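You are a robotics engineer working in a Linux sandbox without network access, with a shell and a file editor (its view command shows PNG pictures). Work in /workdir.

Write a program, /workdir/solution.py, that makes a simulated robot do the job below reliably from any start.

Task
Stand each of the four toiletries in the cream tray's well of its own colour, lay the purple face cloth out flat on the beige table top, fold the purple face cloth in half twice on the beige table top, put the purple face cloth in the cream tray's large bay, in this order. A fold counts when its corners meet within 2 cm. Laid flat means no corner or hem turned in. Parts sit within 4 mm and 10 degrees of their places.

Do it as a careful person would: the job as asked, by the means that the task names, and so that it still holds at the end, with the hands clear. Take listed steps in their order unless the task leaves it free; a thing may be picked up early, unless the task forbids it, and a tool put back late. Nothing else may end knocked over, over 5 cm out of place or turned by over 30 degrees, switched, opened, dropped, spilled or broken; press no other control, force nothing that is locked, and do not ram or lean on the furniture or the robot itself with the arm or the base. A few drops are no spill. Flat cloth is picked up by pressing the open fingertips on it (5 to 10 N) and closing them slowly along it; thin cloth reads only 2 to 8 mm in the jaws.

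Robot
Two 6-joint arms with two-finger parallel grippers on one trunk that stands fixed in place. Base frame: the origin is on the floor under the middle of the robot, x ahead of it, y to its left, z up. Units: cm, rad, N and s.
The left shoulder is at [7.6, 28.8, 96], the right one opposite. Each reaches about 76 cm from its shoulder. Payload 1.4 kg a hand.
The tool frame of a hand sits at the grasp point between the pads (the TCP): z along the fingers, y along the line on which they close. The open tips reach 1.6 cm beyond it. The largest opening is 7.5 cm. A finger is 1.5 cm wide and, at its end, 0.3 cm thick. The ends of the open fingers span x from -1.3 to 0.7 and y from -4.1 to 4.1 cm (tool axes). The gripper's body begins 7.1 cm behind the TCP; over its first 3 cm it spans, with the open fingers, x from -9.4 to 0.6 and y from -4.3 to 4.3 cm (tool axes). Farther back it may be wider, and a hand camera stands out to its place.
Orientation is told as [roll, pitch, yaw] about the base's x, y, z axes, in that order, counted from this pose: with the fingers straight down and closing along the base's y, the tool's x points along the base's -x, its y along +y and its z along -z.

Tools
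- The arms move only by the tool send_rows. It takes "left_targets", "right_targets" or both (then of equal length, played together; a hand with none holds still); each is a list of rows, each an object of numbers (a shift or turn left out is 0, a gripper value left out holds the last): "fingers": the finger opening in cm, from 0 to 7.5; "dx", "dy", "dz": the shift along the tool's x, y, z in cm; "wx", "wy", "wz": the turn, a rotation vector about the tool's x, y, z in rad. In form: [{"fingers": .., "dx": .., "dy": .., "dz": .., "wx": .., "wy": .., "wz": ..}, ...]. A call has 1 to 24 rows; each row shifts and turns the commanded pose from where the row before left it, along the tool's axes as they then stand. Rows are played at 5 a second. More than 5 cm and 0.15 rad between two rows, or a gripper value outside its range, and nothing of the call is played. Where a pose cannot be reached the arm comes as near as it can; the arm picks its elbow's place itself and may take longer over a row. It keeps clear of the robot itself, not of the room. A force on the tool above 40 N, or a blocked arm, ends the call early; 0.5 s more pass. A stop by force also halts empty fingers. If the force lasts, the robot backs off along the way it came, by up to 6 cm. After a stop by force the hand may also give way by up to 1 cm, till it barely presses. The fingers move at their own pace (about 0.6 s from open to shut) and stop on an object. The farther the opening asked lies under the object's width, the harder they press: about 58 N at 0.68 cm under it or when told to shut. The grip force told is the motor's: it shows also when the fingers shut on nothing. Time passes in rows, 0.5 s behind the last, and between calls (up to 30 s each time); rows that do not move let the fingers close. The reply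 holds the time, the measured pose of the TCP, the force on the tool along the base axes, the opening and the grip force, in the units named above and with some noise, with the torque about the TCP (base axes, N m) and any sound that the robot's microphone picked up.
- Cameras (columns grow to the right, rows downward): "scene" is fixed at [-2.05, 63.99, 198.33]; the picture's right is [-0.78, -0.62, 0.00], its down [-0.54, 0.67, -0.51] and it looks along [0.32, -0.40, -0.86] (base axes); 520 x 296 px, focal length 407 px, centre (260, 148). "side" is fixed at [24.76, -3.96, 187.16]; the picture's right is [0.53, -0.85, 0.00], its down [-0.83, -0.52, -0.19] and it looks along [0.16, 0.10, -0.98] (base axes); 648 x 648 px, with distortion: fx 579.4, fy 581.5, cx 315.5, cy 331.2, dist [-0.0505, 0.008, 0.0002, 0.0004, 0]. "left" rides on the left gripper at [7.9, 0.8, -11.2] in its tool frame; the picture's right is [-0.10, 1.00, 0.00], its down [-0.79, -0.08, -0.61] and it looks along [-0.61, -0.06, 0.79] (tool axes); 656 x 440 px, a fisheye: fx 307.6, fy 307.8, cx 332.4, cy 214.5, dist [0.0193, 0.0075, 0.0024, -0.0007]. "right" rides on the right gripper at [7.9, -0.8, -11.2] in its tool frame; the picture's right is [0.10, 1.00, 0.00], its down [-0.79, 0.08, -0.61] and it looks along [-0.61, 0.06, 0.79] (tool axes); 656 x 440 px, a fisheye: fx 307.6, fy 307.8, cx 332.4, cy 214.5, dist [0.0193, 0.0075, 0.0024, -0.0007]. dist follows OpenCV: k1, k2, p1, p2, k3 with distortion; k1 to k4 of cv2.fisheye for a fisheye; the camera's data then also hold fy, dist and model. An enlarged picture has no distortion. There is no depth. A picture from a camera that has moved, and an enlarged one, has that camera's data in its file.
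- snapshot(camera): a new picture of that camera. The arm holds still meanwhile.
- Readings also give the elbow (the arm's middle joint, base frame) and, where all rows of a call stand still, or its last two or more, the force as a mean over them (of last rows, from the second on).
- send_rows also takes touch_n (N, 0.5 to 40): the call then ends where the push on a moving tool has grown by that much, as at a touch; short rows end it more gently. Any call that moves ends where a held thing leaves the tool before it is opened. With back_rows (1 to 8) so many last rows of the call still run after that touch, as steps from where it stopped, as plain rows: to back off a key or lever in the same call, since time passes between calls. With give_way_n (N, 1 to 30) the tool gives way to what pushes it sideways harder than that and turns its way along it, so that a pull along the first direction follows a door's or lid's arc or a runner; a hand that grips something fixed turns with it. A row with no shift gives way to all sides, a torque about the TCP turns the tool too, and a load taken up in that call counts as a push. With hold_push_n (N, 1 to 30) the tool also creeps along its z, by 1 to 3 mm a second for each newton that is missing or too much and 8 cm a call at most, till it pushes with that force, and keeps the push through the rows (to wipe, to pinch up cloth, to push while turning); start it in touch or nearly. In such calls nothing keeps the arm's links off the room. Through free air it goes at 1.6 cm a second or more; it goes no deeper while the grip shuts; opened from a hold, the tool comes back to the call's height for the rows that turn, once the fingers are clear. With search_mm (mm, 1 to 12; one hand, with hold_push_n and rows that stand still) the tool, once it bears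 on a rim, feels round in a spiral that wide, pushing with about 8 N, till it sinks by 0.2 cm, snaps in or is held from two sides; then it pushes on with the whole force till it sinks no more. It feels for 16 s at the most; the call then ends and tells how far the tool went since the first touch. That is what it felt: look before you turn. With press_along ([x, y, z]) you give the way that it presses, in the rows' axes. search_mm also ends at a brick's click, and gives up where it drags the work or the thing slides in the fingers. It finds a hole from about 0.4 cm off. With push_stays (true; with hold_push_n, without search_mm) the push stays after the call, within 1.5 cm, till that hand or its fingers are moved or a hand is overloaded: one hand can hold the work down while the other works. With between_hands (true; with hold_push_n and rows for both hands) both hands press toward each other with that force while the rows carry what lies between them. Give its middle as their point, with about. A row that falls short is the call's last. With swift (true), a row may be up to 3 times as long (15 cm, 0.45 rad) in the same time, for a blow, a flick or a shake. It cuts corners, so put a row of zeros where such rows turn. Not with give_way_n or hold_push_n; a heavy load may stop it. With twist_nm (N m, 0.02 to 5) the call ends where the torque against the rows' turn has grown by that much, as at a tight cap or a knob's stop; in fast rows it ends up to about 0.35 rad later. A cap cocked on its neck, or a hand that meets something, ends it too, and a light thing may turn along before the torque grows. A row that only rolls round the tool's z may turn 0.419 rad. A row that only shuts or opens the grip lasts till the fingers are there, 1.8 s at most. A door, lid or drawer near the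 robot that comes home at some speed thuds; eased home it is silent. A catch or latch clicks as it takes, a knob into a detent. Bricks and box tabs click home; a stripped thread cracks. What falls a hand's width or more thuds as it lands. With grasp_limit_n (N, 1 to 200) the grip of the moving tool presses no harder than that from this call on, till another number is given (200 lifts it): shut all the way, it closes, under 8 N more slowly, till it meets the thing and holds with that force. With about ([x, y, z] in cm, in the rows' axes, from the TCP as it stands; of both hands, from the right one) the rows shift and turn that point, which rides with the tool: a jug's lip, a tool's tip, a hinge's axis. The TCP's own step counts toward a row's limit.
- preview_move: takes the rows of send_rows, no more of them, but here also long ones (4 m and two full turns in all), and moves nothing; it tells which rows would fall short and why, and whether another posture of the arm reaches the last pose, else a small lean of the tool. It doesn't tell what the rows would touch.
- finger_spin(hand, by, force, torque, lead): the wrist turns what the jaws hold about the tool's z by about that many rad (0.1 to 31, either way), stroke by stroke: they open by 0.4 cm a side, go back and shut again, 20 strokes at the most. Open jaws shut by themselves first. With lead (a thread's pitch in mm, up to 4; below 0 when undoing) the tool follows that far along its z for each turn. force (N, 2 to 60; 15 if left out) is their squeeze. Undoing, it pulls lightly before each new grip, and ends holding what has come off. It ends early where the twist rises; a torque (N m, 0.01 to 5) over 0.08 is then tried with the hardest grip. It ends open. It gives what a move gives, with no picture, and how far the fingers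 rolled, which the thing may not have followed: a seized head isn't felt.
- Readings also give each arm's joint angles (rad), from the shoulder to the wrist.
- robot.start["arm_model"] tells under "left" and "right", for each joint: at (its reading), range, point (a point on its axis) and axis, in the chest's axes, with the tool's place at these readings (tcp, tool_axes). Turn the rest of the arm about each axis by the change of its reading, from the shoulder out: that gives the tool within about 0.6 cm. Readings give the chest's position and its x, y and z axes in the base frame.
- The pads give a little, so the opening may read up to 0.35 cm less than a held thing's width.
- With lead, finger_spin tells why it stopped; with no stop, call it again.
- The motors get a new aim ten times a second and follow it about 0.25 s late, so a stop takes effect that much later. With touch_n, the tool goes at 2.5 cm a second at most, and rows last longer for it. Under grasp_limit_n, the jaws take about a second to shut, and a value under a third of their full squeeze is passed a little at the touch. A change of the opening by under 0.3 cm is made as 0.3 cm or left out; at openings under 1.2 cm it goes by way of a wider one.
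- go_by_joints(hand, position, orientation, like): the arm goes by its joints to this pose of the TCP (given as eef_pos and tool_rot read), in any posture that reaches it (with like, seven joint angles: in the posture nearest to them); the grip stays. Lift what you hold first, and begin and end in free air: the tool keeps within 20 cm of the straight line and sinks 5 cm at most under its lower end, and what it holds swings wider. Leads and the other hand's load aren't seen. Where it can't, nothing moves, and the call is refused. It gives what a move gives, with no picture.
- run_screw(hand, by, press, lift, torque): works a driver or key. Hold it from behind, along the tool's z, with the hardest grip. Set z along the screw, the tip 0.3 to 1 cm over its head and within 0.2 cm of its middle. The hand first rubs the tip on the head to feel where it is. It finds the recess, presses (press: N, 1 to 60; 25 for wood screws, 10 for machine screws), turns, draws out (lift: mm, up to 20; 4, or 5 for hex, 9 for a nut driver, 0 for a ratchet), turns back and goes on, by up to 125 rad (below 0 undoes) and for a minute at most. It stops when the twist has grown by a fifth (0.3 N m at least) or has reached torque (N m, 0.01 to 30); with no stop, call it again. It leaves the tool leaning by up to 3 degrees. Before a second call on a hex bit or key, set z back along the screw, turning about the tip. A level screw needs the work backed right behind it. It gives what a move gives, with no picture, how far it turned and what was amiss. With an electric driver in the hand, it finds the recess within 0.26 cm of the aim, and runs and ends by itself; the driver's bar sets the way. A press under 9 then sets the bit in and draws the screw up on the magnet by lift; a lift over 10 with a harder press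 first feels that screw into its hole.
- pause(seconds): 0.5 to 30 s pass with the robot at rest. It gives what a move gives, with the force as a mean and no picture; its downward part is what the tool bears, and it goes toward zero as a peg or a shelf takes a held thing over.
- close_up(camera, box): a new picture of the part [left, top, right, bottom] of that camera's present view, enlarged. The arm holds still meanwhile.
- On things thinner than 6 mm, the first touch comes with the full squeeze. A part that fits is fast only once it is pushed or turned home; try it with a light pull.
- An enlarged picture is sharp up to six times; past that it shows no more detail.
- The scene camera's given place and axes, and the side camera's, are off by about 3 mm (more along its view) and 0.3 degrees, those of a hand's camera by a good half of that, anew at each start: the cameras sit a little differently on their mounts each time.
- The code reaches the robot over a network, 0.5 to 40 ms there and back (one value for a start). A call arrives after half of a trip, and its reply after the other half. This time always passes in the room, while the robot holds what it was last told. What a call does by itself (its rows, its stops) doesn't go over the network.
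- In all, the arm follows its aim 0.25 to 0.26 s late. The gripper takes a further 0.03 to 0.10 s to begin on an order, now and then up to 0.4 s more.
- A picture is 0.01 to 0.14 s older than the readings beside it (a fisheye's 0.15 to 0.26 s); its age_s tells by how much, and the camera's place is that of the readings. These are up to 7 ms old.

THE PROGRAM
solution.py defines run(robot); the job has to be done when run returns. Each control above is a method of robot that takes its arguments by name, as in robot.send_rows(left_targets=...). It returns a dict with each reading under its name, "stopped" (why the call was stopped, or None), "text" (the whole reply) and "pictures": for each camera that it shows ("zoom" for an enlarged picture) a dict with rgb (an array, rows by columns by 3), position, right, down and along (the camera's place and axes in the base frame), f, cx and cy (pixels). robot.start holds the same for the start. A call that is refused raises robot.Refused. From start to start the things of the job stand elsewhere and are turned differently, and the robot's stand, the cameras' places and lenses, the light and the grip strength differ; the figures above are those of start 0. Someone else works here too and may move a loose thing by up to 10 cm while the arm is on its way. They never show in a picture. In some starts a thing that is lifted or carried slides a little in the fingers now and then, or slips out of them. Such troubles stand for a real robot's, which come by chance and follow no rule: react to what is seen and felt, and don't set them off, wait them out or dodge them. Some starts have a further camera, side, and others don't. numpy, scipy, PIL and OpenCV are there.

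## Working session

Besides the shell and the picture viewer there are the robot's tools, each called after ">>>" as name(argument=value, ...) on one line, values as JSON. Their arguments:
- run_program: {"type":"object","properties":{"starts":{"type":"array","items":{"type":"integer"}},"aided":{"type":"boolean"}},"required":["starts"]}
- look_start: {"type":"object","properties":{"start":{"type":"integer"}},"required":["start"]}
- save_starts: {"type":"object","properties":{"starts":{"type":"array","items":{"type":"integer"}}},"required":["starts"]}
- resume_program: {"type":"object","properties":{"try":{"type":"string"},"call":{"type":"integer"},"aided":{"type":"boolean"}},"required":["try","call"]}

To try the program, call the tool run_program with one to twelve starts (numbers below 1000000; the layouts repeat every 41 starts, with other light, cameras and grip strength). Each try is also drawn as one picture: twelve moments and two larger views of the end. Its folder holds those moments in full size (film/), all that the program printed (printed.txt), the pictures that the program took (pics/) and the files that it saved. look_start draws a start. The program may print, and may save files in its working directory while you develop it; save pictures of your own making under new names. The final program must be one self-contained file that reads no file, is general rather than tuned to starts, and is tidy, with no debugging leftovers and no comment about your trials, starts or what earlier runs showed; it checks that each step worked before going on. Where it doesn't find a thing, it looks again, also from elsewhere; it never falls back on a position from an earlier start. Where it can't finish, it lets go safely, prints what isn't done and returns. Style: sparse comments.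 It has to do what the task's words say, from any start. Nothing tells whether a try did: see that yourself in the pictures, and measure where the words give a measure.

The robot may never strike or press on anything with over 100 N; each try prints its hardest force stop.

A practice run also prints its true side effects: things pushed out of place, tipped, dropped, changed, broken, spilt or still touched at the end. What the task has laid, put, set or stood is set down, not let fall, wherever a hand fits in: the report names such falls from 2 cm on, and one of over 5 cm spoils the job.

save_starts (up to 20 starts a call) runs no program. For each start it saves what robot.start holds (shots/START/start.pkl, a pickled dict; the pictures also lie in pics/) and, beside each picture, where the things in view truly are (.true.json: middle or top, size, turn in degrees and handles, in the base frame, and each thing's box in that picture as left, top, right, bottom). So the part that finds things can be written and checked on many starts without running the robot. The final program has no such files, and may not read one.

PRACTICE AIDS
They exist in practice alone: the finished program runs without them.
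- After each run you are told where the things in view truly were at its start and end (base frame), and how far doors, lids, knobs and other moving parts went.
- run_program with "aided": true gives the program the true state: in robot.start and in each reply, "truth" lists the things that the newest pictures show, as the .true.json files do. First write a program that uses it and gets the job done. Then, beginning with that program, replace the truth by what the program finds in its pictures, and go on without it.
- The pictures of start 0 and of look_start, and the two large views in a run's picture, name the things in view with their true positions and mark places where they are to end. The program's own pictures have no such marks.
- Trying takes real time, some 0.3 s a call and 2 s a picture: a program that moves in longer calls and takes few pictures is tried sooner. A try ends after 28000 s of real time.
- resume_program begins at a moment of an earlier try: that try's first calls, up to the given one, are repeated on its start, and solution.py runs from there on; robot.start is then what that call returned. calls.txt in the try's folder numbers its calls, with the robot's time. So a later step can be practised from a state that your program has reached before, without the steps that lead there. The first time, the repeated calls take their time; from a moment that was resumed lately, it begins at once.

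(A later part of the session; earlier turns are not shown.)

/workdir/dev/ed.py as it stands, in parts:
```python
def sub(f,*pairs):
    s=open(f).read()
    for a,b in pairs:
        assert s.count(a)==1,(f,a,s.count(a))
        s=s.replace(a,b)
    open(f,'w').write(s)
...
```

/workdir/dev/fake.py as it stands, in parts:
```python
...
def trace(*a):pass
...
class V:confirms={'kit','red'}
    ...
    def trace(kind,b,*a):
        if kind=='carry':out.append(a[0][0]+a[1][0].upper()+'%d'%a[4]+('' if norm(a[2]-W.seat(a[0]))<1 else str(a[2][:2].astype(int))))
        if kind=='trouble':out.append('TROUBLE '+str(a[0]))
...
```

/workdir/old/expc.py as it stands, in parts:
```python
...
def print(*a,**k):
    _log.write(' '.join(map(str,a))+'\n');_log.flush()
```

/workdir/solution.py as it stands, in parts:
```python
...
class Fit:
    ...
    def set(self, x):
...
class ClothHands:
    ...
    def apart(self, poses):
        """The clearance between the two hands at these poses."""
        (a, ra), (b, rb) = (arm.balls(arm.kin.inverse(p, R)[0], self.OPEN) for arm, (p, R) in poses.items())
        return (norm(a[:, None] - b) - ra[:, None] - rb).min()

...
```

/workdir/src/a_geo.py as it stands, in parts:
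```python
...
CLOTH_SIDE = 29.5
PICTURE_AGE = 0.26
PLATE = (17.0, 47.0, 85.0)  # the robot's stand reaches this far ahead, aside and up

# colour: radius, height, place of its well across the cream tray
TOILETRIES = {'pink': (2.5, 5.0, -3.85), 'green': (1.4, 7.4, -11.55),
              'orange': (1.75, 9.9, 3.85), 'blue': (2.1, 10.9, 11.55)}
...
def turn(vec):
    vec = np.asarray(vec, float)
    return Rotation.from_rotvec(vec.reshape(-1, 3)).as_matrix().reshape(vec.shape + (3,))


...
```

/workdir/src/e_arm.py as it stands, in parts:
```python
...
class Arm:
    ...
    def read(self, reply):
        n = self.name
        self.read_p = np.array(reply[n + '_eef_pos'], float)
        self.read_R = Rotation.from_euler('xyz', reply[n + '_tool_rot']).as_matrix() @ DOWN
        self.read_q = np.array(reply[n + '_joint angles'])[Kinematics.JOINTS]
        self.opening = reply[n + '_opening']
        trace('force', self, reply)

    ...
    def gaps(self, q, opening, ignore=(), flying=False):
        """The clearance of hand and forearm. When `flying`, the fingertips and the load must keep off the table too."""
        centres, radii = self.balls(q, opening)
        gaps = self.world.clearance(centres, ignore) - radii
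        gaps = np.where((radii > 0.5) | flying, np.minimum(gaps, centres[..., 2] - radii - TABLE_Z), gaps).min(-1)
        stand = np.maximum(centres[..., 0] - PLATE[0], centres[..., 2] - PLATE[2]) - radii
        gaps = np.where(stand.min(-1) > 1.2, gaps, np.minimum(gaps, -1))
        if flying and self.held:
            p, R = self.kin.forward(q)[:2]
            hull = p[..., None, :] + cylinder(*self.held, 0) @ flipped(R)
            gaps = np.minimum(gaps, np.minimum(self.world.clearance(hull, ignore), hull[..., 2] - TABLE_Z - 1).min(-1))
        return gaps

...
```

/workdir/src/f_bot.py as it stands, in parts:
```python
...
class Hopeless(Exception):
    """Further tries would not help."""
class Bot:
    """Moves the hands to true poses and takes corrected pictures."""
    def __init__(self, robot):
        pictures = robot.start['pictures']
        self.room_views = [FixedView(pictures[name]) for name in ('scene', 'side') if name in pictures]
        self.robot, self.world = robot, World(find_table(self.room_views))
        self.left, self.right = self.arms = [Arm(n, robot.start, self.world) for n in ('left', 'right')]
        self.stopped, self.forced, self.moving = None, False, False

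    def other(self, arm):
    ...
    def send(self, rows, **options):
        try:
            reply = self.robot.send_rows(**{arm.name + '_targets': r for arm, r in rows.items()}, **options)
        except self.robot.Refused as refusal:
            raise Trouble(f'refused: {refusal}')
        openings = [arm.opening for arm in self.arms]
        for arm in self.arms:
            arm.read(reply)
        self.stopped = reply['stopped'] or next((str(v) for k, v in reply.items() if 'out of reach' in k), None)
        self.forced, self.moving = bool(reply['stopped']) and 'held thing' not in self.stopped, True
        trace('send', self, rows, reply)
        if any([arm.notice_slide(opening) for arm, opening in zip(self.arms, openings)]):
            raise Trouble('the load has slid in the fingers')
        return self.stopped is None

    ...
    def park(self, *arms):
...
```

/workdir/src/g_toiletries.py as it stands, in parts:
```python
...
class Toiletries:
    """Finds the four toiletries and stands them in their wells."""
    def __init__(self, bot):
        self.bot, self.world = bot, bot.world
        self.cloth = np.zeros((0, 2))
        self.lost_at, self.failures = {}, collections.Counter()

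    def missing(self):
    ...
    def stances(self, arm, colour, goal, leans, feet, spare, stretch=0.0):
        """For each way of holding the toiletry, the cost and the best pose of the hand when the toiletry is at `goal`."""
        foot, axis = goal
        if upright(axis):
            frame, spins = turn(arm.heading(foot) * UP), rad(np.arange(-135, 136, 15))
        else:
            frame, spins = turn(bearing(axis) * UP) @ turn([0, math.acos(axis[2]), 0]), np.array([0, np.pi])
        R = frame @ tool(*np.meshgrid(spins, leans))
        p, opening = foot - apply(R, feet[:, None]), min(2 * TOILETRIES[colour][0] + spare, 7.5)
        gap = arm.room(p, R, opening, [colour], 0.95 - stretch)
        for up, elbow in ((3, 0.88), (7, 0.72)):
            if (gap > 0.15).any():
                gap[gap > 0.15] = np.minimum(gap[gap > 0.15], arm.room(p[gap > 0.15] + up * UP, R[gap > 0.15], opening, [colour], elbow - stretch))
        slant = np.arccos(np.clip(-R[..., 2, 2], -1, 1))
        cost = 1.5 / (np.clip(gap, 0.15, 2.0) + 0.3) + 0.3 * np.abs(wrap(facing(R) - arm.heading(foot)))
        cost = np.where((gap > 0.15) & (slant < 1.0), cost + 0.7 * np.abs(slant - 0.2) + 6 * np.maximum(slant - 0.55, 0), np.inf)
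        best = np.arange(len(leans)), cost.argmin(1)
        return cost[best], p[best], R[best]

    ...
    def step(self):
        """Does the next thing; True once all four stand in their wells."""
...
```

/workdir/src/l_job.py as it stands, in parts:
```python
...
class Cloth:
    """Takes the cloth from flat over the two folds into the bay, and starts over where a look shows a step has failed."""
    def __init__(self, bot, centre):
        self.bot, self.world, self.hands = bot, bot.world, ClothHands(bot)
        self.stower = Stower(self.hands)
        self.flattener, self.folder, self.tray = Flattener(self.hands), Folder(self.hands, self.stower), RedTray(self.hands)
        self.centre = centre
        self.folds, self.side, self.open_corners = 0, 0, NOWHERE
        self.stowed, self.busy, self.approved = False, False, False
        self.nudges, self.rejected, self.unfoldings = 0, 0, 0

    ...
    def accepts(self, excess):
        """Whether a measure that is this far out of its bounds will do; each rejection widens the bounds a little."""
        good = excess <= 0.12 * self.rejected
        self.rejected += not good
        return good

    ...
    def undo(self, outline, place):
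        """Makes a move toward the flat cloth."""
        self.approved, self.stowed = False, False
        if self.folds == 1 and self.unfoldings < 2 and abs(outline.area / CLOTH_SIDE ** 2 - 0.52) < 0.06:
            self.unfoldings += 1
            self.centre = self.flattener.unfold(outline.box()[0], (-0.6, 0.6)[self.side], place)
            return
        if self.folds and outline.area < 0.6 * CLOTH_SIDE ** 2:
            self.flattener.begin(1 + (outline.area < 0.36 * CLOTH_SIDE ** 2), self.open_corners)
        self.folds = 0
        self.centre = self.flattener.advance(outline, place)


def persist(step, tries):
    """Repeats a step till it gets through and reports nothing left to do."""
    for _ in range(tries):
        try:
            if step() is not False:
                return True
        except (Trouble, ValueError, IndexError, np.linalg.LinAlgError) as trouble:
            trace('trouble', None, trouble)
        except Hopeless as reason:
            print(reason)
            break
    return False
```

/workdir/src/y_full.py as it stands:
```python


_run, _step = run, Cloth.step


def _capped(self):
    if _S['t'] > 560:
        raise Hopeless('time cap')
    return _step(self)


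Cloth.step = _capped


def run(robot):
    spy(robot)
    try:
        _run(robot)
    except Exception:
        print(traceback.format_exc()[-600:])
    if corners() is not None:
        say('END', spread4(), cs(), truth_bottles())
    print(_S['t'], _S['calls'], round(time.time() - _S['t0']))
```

```bash
cd /workdir; python3 dev/story.py 076_start410 076_start419 076_start448 076_start423 076_start446 | fold -w 240; cat src/k_fold.py | sed -n 150,233p
```

```text
start410 T(the blue one has moved) B@263.9 |269 o1:0.36 f0/N rim |293 o3:0.36 f0/N Pr0.0 Pr0.69 |332 o6:0.46 f0/N Pl0.34,r0.36 sprF |359 o9:0.99 f0/0 Pl0.61,r0.63 |397 o10:0.52 f1/1 [[-0.9,-1.2],[1.6,-1.7]] even(15.36,1.19) Sr0.63 L16.12 L1
5.29 |436 o11:0.27 f2/2 [[1.6,1.5],[-0.6,0.2],[0.1,-0.3]]=2.6 neat(15.32,14.56) |458 o12:0.27 f2/2 [[1.6,1.6],[-0.6,0.3],[0.0,-0.2]]=2.6 |477 o13:0.28 f2/2 [[1.6,1.6],[-0.6,0.2],[0.1,-0.3]]=2.6 Sl0.84 |526 o15:0.27 f2/N [[1.7,1.3],[-0.3,-1.
3],[-0.1,-2.2]]=3.9 Pl0.48 |561 o17:0.37 f0/N Pl0.29,r0.38 sprF rim 

start419 B@162.3 |168 o1:0.37 f0/N rim |190 o2:0.37 f0/N T(no free way for the right hand) |193 o3:0.37 f0/N Pl0.28 |222 o5:0.56 f0/N Pl0.5,r0.34 sprF |254 o8:0.99 f0/0 Pl0.4,r0.68 |285 o9:0.53 f1/1 [[-1.4,-1.1],[-0.2,-1.0]] even(15.6,1.37)
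 Sl0.68 L14.98 |321 o10:0.28 f2/2 [[-0.2,1.0],[0.9,1.9],[0.6,-0.4]]=2.3 neat(15.93,14.98) Sl0.78 |361 o12:0.3 f2/N [[3.4,4.1],[3.7,6.2],[4.0,3.9]]=7.2 Pl0.71 Pl0.34 |417 o15:0.57 f0/N Pl0.5,r0.53 sprT |449 o18:0.74 f0/N Pl0.53,r0.22 sprF |4
83 o21:0.97 f0/0 Pl0.74,r0.78 |519 o22:0.51 f1/1 [[1.3,-0.7],[-0.4,-0.4]] even(14.65,0.59) Pl0.43,r0.37 sprF |553 o23:0.93 f0/N Pl0.4,r0.65 sprF rim 

start448 B@193.2 |198 o1:0.38 f0/N rim |220 o2:0.38 f0/N Pr0.42 |244 o4:0.59 f0/N Pl0.6,r0.68 sprF |275 o7:1.0 f0/0 Pl0.62,r0.36 |307 o8:0.51 f1/1 [[-0.8,0.9],[-1.6,0.8]] even(15.78,0.6) Sr0.78 L15.14 |337 o9:0.27 f2/2 [[-0.9,0.8],[-0.3,0.6
],[0.2,-0.9]]=2.0 neat(15.82,14.68) Sl0.75 |391 o11:0.28 f2/2 [[-1.3,2.8],[-1.8,3.4],[-0.5,4.2]]=4.2 Pl0.39 |426 o13:0.28 f0/N Pl0.31,r0.7 sprF |473 o17:0.37 f0/N Pl0.7,r0.7 T(the cloth has left the fingers) |496 o20:0.38 f0/N Pl0.39,r0.6 s
prF |529 o23:0.5 f0/N Pl0.52,r0.57 sprT rim 

start423 B@274.2 |278 o1:0.4 f0/N rim |303 o3:0.4 f0/N Pr0.57 |331 o5:0.67 f0/N Pl0.39,r0.72 T(the cloth has left the fingers) |357 o8:0.42 f0/N Pl0.33,r0.51 sprF |390 o11:0.98 f0/0 Pl0.48,r0.66 |453 o12:0.51 f1/1 [[-0.9,0.3],[-0.8,0.3]] ev
en(15.71,0.25) Pl0.0,r0.0 Pl0.0,r0.06 Pl0.45,r0.0 Pr0.18 T(the cloth has left the fingers) |510 o14:0.33 f1/N [[-1.1,6.4],[3.0,9.5]] Pr0.0 Pr0.24 T(the cloth has left the fingers) |545 o16:0.41 f0/N Pr0.0 Pr0.0 Pr0.0 Pr0.0 Pr0.0 Pr0.39 

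start446 T(stopped on the way: stopped in row 14 (left hand) T(a hand falls short: None) T(a hand falls short: None) T(no toiletry can be reached) T(a hand falls short: None) B@386.9 |391 o1:0.33 f0/N Pr0.56 |419 o3:0.58 f0/N Pl0.46,r0.39 s
prF |453 o6:1.0 f0/0 Pl0.61,r0.61 |490 o7:0.52 f1/1 [[-1.4,0.4],[-0.6,0.7]] even(15.68,0.63) Sr0.61 L15.55 |524 o8:0.27 f2/2 [[-1.5,0.5],[-1.3,-0.3],[-1.2,-2.2]]=2.7 neat(15.98,15.0) Sl0.75 

    ROLL, BEYOND = rad(30), 5.5

    def __init__(self, hands):
        self.hands, self.bot, self.world = hands, hands.bot, hands.world
        self.kit, self.layings = np.full(3, np.inf), {}

    def taking(self, arm, side, corner, inward):
        """(cost, level tool axes) of the grip. A leaning hand tends to miss the lower layers."""
        start, end, opening, rolls = self.hands.SCOOPS[4][:4]
        stops = [(start, z, rolls[0], opening) for z in (75.5, 81)] + [(end + s, z, rolls[1], 1) for s, z in self.LIFT[:3]]
        cost = self.hands.leans(arm, corner, inward, side, stops) + 12 * np.maximum(np.abs(LEANS) - rad(5), 0)
        return cost.min(), tool(bearing(inward) + side * np.pi / 2, LEANS[cost.argmin()])

    def laying(self, arm, side):
        """(cost, the fingertips' last place, the way from there to the stack's middle, the way to slip out, tool axes) in the bay."""
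        kit, options = self.world.pose('kit'), []
        if np.abs(kit - self.kit).max() > 0.03:
            self.kit, self.layings = kit, {}
        if (arm, side) not in self.layings:
            for skew, quarter, roll in itertools.product((0, 8, -8), range(4), self.ROLL - rad([0, 10, 20])):
                if skew and min(option[0] for option in options) < 2.8:
                    break
                diagonal = toward(rad(45 + 90 * quarter + skew))
                body, out = (placed(kit, way) - kit[:2] for way in (diagonal, -diagonal * [1, 7.5]))
                end = placed(kit, [BAY_X, 0]) - self.BEYOND * body
                cost = self.hands.leans(arm, end, body, side, [(s, z, roll, 3) for s, z in self.LAY[::2]])
                cost += self.hands.leans(arm, end + out, body, side, [(0, 76.2, roll, 5), (0, 81, roll, 5)]) + 3 * (self.ROLL - roll) + abs(skew) / 6
                options.append((cost.min(), end, body, out, rolled(tool(bearing(body) + side * np.pi / 2, LEANS[cost.argmin()]), body, roll)))
            self.layings[arm, side] = min(options, key=lambda option: option[0])
        return self.layings[arm, side]

    def plan(self, corners, open_corner):
        """(cost, arm, the side that its hand faces, the corner, the way inward from it, tool axes)."""
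        corner = corners[norm(corners - open_corner).argmin()]
        inward, plans = unit(corners.mean(0) - corner), [(np.inf,)]
        for arm, side in itertools.product(self.bot.arms, (1, -1)):
            if norm(placed(self.world.pose('kit'), [BAY_X, 0]) - arm.kin.base) < 62 and np.isfinite(self.laying(arm, side)[0]):
                cost, R = self.taking(arm, side, corner, inward)
                plans.append((cost + 0.5 * self.laying(arm, side)[0], arm, side, corner, inward, R))
        return min(plans, key=lambda plan: plan[0])

    def outlook(self, corners, open_corner):
        """What it will cost to stow a stack that lies so, if need be after sliding it aside."""
        best = self.plan(corners, open_corner)[0]
        for shift in np.array([[0, -6], [0, 9], [0, 18]]) if best > 2.5 else ():
            best = min(best, 1.5 + self.plan(corners + shift, open_corner + shift)[0])
        return min(best, 9)

    def better_place(self, corners, open_corner, cost):
        """The shift after which the stack can be taken at a clearly lower cost; None if there is none."""
        ring, best = np.linspace(corners, np.roll(corners, 1, 0), 6).reshape(-1, 2), (min(cost - 0.7, 9), None)
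        for shift in np.stack(np.meshgrid([0.0, 4, -3], [0, 4, -4, 8, -8, 13, -13, 18]), -1).reshape(-1, 2)[1:]:
            swept = ring + np.linspace(shift / 4, shift, 4)[:, None]
            if self.world.clearance(lifted(swept, 75)).min() > 0.3 and self.world.on_table(swept).min() > 1 and best[0] > 0.8:
                best = min(best, (self.plan(corners + shift, open_corner + shift)[0] + 0.03 * norm(shift), shift), key=lambda option: option[0])
        return best[1]

    def stow(self, plan):
        """Lays the stack into the bay, and tells where its open corner lies."""
        bot, hands = self.bot, self.hands
        _, arm, side, corner, inward, R = plan

        def along(xy, way, axes, stops):
            return [by_tip(lifted(xy + s * way, z), axes) for s, z in stops]

        def column(pose):
            return arm.column(arm.kin.inverse(*pose)[0], np.array([100, 103, 106]))

        _, end, body, out, bay_R = self.laying(arm, side)
        bot.make_way(arm, corner, end)
        hands.scoop(arm, corner, inward, R, 4)
        lift = along(arm.tip[:2], inward, rolled(R, inward, self.ROLL), self.LIFT)
        up, down = column(lift[-1]), column(*along(end, body, bay_R, self.LAY[:1]))
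        hands.carry({arm: lift + list(zip(*arm.kin.forward(np.r_[up[:-1], np.linspace(up[-1], down[-1], 12)])[:2]))}, 3.0, 2)
        kit = self.world.pose('kit')
        bot.look(arm)
        moved = self.world.pose('kit')
        shift, turned = placed(moved, within(kit, end)) - end, turn(wrap(moved[2] - kit[2]) * UP)
        end, body, out, bay_R = end + shift, turned[:2, :2] @ body, turned[:2, :2] @ out, turned @ bay_R
        down = [(p + lifted(shift, 0), axes) for p, axes in zip(*arm.kin.forward(down[::-1])[:2])]
        hands.carry({arm: down + along(end, body, bay_R, self.LAY)}, 2.0, 1)
        trace('laid', bot, {arm: end})
        hands.slip_out(arm, out, 5.0)
        return end - 5.4 * body
```

```bash
cd /workdir; for d in runs/07[2-6]_*; do grep -q "LAID" $d/log.txt || continue; echo "== $d"; awk '/ SCOOP /{s=$0; p=prev} /  send /{prev=$0} /LAID/{print p; print s; print $0; n=1} /OUTLINE/{if(n==1){print $0; n=0}}' $d/log.txt | sed -e 's/  */ /g' -e "s/seen.*open [^ ]* //" | cut -c1-200; done; grep -n -A3 "kind == 'laid'" src/x_trace.py; sed -n 143,150p src/k_fold.py
```

```text
85:    elif kind == 'laid':
86-        say(' laid', [(m.name[0], (m.tip - lifted(xy, 0)).round(1).tolist()) for m, xy in a[0].items()], cs())
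87-    elif kind == 'lower':
88-        say(' LOWER', _S['calls'], [(m.name[0], l and round(float(l), 2), round(float(a[1][m]), 1), m.opening) for m, l in a[0].items()], 'hem', a[2], 'view', _S['n'], cs())


class Stower:
    """Carries the twice folded cloth to the bay by its open corner, which keeps the layers together."""
    LIFT = [(0.5, 78), (2, 83), (5, 90), (7, 97)]
    LAY = [(9, 93.5), (8, 87), (4, 81), (1.3, 77.6), (0, 76.2)]
    # The hand's roll while it carries, and how far beyond the fingertips the stack's middle comes to lie.
    ROLL, BEYOND = rad(30), 5.5
```

```bash
cd /workdir; for d in runs/07[2-6]_*; do grep -q " laid " $d/log.txt 2>/dev/null || continue; echo "== $d"; awk '/ SCOOP /{s=$0; p=prev} /  send /{prev=$0} / laid /{print p; print s; print $0; n=1} /OUTLINE/{if(n==1){print $0; n=0}}' $d/log.txt | sed -e 's/  */ /g' -e "s/seen.*open [^ ]* //" | cut -c1-190; done
```

```text
== runs/072_start304
437.4 send 240 [('l', 10, [36.52, 15.07, 76.31], 0.94, [-0.0, 0.0, 6.0])] 
437.4 SCOOP [('l', 0.94, 4.0, 87, 0, [-0.0, 0.0, 6.0])] [[34.1, 19.8, 74.6], [34.8, 18.8, 79.7], [34.8, 21.2, 76.4], [33.3, 20.5, 74.5]]
451.6 laid [('l', [0.5, -0.0, 77.0])] [[40.6, 67.4, 76.2], [38.5, 65.3, 81.5], [39.2, 67.8, 78.1], [38.6, 67.7, 75.7]]
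459.1 OUTLINE 12 [[39.9, 67.2, 76.5], [36.2, 65.8, 77.4], [36.8, 67.9, 76.4], [38.1, 68.4, 75.6]] call 248
== runs/072_start305
366.7 send 214 [('l', 10, [34.98, -6.57, 76.36], 0.75, [-2.0, 2.0, 6.0])] 
366.7 SCOOP [('l', 0.75, 2.8, -91, 0, [-2.0, 2.0, 6.0])] [[33.1, -10.2, 74.8], [33.3, -11.5, 74.4], [33.6, -12.0, 77.1], [34.0, -10.8, 78.5]]
381.4 laid [('l', [-0.1, 0.3, 76.6])] [[47.2, 35.0, 75.7], [48.1, 35.8, 75.8], [48.6, 36.4, 78.5], [46.8, 36.3, 80.1]]
389.8 OUTLINE 10 [[47.5, 35.1, 74.7], [48.6, 36.0, 74.9], [48.9, 35.2, 76.8], [47.6, 34.7, 77.5]] call 223
== runs/072_start306
450.2 send 252 [('l', 10, [36.14, 19.67, 76.5], 0.87, [-3.0, 1.0, 6.0])] 
450.2 SCOOP [('l', 0.87, 4.0, 88, 0, [-3.0, 1.0, 6.0])] [[34.4, 23.5, 75.0], [35.1, 23.2, 77.8], [35.4, 24.4, 76.6], [34.5, 25.0, 76.1]]
464.3 laid [('l', [1.0, 0.3, 76.9])] [[30.9, 65.0, 78.2], [32.3, 66.6, 80.0], [32.0, 68.0, 78.7], [30.0, 66.6, 79.0]]
472.3 OUTLINE 17 [[25.6, 63.0, 75.3], [27.0, 64.9, 77.5], [26.4, 65.7, 76.7], [25.8, 66.1, 75.7]] call 260
== runs/072_start307
318.9 send 185 [('l', 8, [35.55, -5.35, 76.47], 0.84, [-1.0, -2.0, 5.0])] 
318.9 SCOOP [('l', 0.84, 2.9, -88, 0, [-1.0, -2.0, 5.0])] [[34.9, -10.5, 77.8], [33.8, -10.0, 74.3], [33.4, -11.3, 74.5], [34.5, -11.4, 77.0]]
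333.4 laid [('l', [0.7, 0.1, 76.6])] [[45.0, 42.5, 79.1], [43.0, 46.6, 76.8], [43.9, 41.8, 75.4], [44.8, 41.6, 78.2]]
340.5 OUTLINE 8 [[43.2, 42.1, 77.5], [41.6, 47.4, 75.0], [43.4, 41.2, 74.7], [43.5, 41.3, 76.4]] call 193
== runs/072_start309
329.7 send 191 [('l', 10, [35.29, -3.35, 76.41], 0.78, [-0.0, -1.0, 6.0])] 
329.7 SCOOP [('l', 0.78, 2.6, -90, 0, [-0.0, -1.0, 6.0])] [[35.0, -9.0, 77.0], [33.5, -6.7, 75.1], [33.6, -9.1, 74.6], [33.5, -8.9, 75.4]]
344.1 laid [('l', [-0.0, 0.2, 76.7])] [[52.5, 38.9, 78.2], [50.1, 37.8, 75.5], [52.9, 38.8, 75.5], [52.9, 38.0, 77.8]]
350.0 OUTLINE 11 [[52.2, 38.1, 76.9], [50.3, 37.7, 74.7], [52.6, 38.8, 74.7], [52.8, 37.5, 75.3]] call 199
== runs/076_start410
497.6 send 274 [('l', 11, [32.42, -5.01, 76.26], 0.84, [-1.0, -1.0, 6.0])] 
497.6 SCOOP [('l', 0.84, 4.6, -46, 5, [-1.0, -1.0, 6.0])] [[32.4, -4.5, 74.9], [33.9, -6.1, 74.7], [31.4, -5.3, 77.8], [31.5, -5.0, 78.2]]
514.4 laid [('l', [0.8, 0.6, 77.5])] [[50.2, 27.0, 77.3], [51.6, 25.5, 77.9], [48.8, 27.4, 80.3], [48.9, 27.8, 80.5]]
522.9 OUTLINE 14 [[46.9, 22.9, 75.2], [48.6, 21.6, 76.1], [46.6, 24.2, 76.4], [46.8, 25.1, 77.1]] call 284
== runs/076_start412
352.3 send 202 [('l', 11, [34.76, 9.82, 76.33], 0.86, [-2.0, 2.0, 5.0])] 
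352.3 SCOOP [('l', 0.86, 5.5, -136, 0, [-2.0, 2.0, 5.0])] [[34.5, 10.1, 77.4], [34.4, 10.8, 77.7], [35.1, 9.9, 75.3], [35.3, 10.0, 75.0]]
372.4 laid [('l', [0.0, -0.1, 76.3])] [[34.5, 27.7, 78.6], [34.4, 27.0, 78.8], [35.0, 28.0, 76.5], [34.9, 28.3, 76.2]]
383.0 OUTLINE 10 [[33.9, 25.9, 77.0], [33.1, 25.5, 76.3], [33.3, 25.8, 74.7], [33.9, 27.2, 74.7]] call 212
== runs/076_start419
335.8 send 190 [('l', 11, [36.22, 0.66, 76.32], 0.78, [-1.0, -0.0, 6.0])] 
335.8 SCOOP [('l', 0.78, 4.7, -42, 0, [-1.0, -0.0, 6.0])] [[35.8, 1.7, 74.9], [36.1, 1.3, 75.0], [36.1, 0.0, 77.3], [35.7, 1.3, 76.9]]
353.8 laid [('l', [0.7, 0.4, 77.1])] [[34.5, 66.0, 75.0], [40.4, 63.5, 76.8], [39.6, 62.6, 79.2], [39.4, 63.8, 78.5]]
358.9 OUTLINE 11 [[34.5, 66.0, 75.0], [37.9, 61.9, 74.7], [38.2, 59.8, 75.9], [38.5, 62.1, 78.2]] call 200
== runs/076_start443
321.3 send 191 [('l', 11, [36.97, 16.21, 76.13], 0.75, [-1.0, 1.0, 5.0])] 
321.3 SCOOP [('l', 0.75, 6.3, -136, 0, [-1.0, 1.0, 5.0])] [[37.4, 15.8, 74.9], [37.2, 16.1, 76.6], [37.5, 17.1, 76.9], [37.1, 16.4, 76.1]]
336.2 laid [('l', [0.0, 0.2, 76.3])] [[43.3, 33.9, 76.3], [42.6, 33.0, 77.9], [42.6, 32.5, 78.2], [43.3, 33.1, 77.4]]
347.6 OUTLINE 7 [[47.3, 31.7, 76.4], [45.8, 31.0, 78.8], [45.7, 30.0, 77.7], [46.6, 30.3, 77.3]] call 201
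== runs/076_start445
436.4 send 239 [('l', 11, [35.69, 15.2, 76.22], 0.7, [-1.0, 1.0, 7.0])] 
436.4 SCOOP [('l', 0.7, 5.3, 48, 0, [-1.0, 1.0, 7.0])] [[35.4, 14.3, 75.0], [35.4, 15.4, 77.3], [36.2, 16.2, 76.6], [36.6, 15.9, 75.4]]
450.9 laid [('l', [0.0, 0.2, 76.7])] [[34.9, 48.1, 76.8], [35.1, 49.0, 79.0], [36.0, 49.7, 78.4], [36.3, 49.5, 77.1]]
456.6 OUTLINE 13 [[31.8, 50.0, 75.7], [32.4, 50.0, 77.7], [33.2, 51.2, 76.9], [33.3, 51.0, 76.2]] call 247
== runs/076_start446
545.5 send 327 [('l', 11, [34.99, 4.1, 76.53], 0.75, [-2.0, 2.0, 5.0])] 
545.5 SCOOP [('l', 0.75, 5.7, 48, 0, [-2.0, 2.0, 5.0])] [[34.2, 3.6, 76.7], [34.4, 4.8, 77.3], [35.4, 4.4, 75.0], [35.9, 5.0, 75.0]]
560.8 laid [('l', [0.3, 0.3, 76.6])] [[41.5, 37.6, 78.4], [41.5, 38.8, 79.1], [42.7, 38.5, 76.8], [43.1, 39.2, 76.9]]
== runs/076_start448
360.5 send 203 [('l', 11, [36.39, 11.15, 76.26], 0.75, [-3.0, 2.0, 7.0])] 
360.5 SCOOP [('l', 0.75, 6.5, -133, 0, [-3.0, 2.0, 7.0])] [[37.3, 11.4, 74.8], [36.6, 11.4, 76.7], [36.7, 12.2, 77.0], [36.8, 11.8, 76.0]]
375.6 laid [('l', [0.5, 0.3, 76.0])] [[29.9, 31.3, 75.0], [30.3, 36.7, 77.7], [29.9, 36.5, 78.2], [30.1, 36.6, 77.1]]
388.1 OUTLINE 10 [[30.5, 29.5, 75.0], [30.0, 33.7, 76.7], [28.7, 32.9, 76.4], [29.2, 32.3, 75.8]] call 213
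```

```bash
cd /workdir; cp -r src old/src_ctx20; cat > /tmp/e.py <<'E'
exec(open('dev/ed.py').read())
sub('src/e_arm.py', ("centres[..., 2] - PLATE[2]) - radii\n", "centres[..., 2] - PLATE[2]) - np.maximum(radii, 1.8)\n"))
sub('src/g_toiletries.py',
    ("        self.lost_at, self.failures = {}, collections.Counter()\n",
     "        self.lost_at, self.failures, self.dice = {}, collections.Counter(), np.random.default_rng(0)\n"),
    ("        best = np.arange(len(leans)), cost.argmin(1)\n",
     "        # After repeated failures, chance lets another pose have its turn.\n"
     "        best = np.arange(len(leans)), (cost + np.clip(self.failures[colour, arm.name] - 1, 0, 3) * self.dice.random(cost.shape)).argmin(1)\n"))
sub('src/f_bot.py',
    ("        self.stopped, self.forced, self.moving = None, False, False\n",
     "        self.stopped, self.forced, self.moving, self.clock = None, False, False, 0.0\n"),
    ("        self.stopped = reply['stopped'] or next(", "        self.clock = reply['time_s']\n        self.stopped = reply['stopped'] or next("))
sub('src/l_job.py',
    ('''        """Whether a measure that is this far out of its bounds will do; each rejection widens the bounds a little."""
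        good = excess <= 0.12 * self.rejected
''', '''        """Whether a measure that is this far out of its bounds will do. Each rejection widens the bounds a little,
        and anything will do once there is no time left to start over."""
        good = excess <= 0.12 * self.rejected
        if not good and self.bot.clock > TIME_LIMIT - TIME_TO_START_OVER:
            self.doubtful = good = True
'''),
    ("        self.stowed, self.busy, self.approved = False, False, False\n", "        self.stowed, self.busy, self.approved, self.doubtful = False, False, False, False\n"),
    ("        self.approved, self.stowed = False, False\n", "        self.approved, self.stowed, self.doubtful = False, False, False\n"))
s = open('src/l_job.py').read()
s = s[:s.index('def persist')] + '''def persist(step, tries, in_time=lambda: True):
    """Repeats a step till it gets through and reports nothing left to do."""
    for _ in range(tries):
        try:
            if not in_time():
                raise Hopeless('out of time')
            if step() is not False:
                return True
        except Hopeless as reason:
            print('Giving up:', reason)
            break
        except Exception as trouble:
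            trace('trouble', None, trouble if isinstance(trouble, Trouble) else traceback.format_exc()[-500:])
            print('Setback:', str(trouble)[:60])
    return False
'''
open('src/l_job.py', 'w').write(s)
sub('src/a_geo.py', ("PICTURE_AGE = 0.26\n", "PICTURE_AGE = 0.26\nTIME_LIMIT = 1040\nTIME_TO_START_OVER = 260\n"))
open('src/m_run.py', 'w').write('''

def run(robot):
    bot = Bot(robot)

    def in_time():
        return bot.clock < TIME_LIMIT

    toiletries = Toiletries(bot)
    persist(toiletries.survey, 3)
    stood = persist(toiletries.step, 40, in_time)
    persist(toiletries.free_hands, 6)
    trace('bottles', bot)

    bot.world.berth = 0.5
    cloth = Cloth(bot, np.median(toiletries.cloth, 0) if len(toiletries.cloth) else None)
    if not persist(cloth.step, 60, in_time):
        print('Not done: the cloth does not lie folded twice in the bay.')
    elif cloth.doubtful:
        print('Not sure: the corners of the folded cloth may lie more than 2 cm apart.')
    persist(cloth.hands.let_go, 3)
    if not persist(cloth.tray.put_back, 5):
        print('Not done: the red tray is not back in its place.')
    persist(cloth.hands.let_go, 3)

    bot.world.berth = 0.0
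    if not (stood and persist(toiletries.step, 12)):
        persist(toiletries.free_hands, 6)
        print('Not done: not seen standing in its well:', ', '.join(sorted(set(TOILETRIES) - bot.world.filled)) or 'unchecked')
    for arm in bot.arms:
        persist(lambda: bot.park(arm), 2)
''')
sub('src/y_full.py', ("> 560", "> 600"))
E
python3 /tmp/e.py && ./mk.sh src/y_full.py && python3 dev/undef.py solution.py; grep -n "time_s" dev/fake.py dev/fakecloth.py | head -3; cd dev; export OMP_NUM_THREADS=1; sed -n 1,12p fakecloth.py; (timeout 100 python3 fakecloth.py 29 3 2>&1 | tail -12 | cut -c1-200)
```

```text
2902 solution.py
undefined set()
unused ['_', '__init__', 'revive', 'variant', 'zoom_dump']
unknown attrs set()
  local unused trace {'reply'}
src=open('/workdir/dev/fake.py').read().split("if __name__")
exec(src[0])
RealOutline=Outline
class FO:
    found=True
    def __init__(s,P):
        P=np.array(P,float);s.ring=np.concatenate([np.linspace(a,b,int(norm(b-a)/.2),endpoint=False) for a,b in zip(P,np.roll(P,-1,0))]);s.seen=np.ones(len(s.ring),bool);s.centre=P.mean(0);s.area=cv2.contourArea(P.astype(np.float32))
        s.corners=[Corner(s.ring,s.seen,norm(s.ring-p).argmin(),.2) for p in P]
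    nearest=Outline.nearest;box=Outline.box
def fsetup(k):
    rb,bot,l=setup(k);W=bot.world;W.loose={};W.filled=set(TOILETRIES);W.berth=0.5
    bot.look=lambda a:V;bot.enlarge=lambda *a:V
29 [42.5 13.5] 0.5 0.5 draw spread spread F1(0,15 x46 y13.5 s0) F2(l0-1) stow(l0-1 in45 body144 R11 c1.6 l2.3) DONE 176 12s
3 [43.5  8.5] -2.0 slide[ 0. -8.] 0.9 spread spread spread F1(0,4 x46 y8.5 s0) F2(l0-1) stow(l4-1 in44 body45 R19 c1.3 l1.7) DONE slide[0. 8.] 206 11s
```

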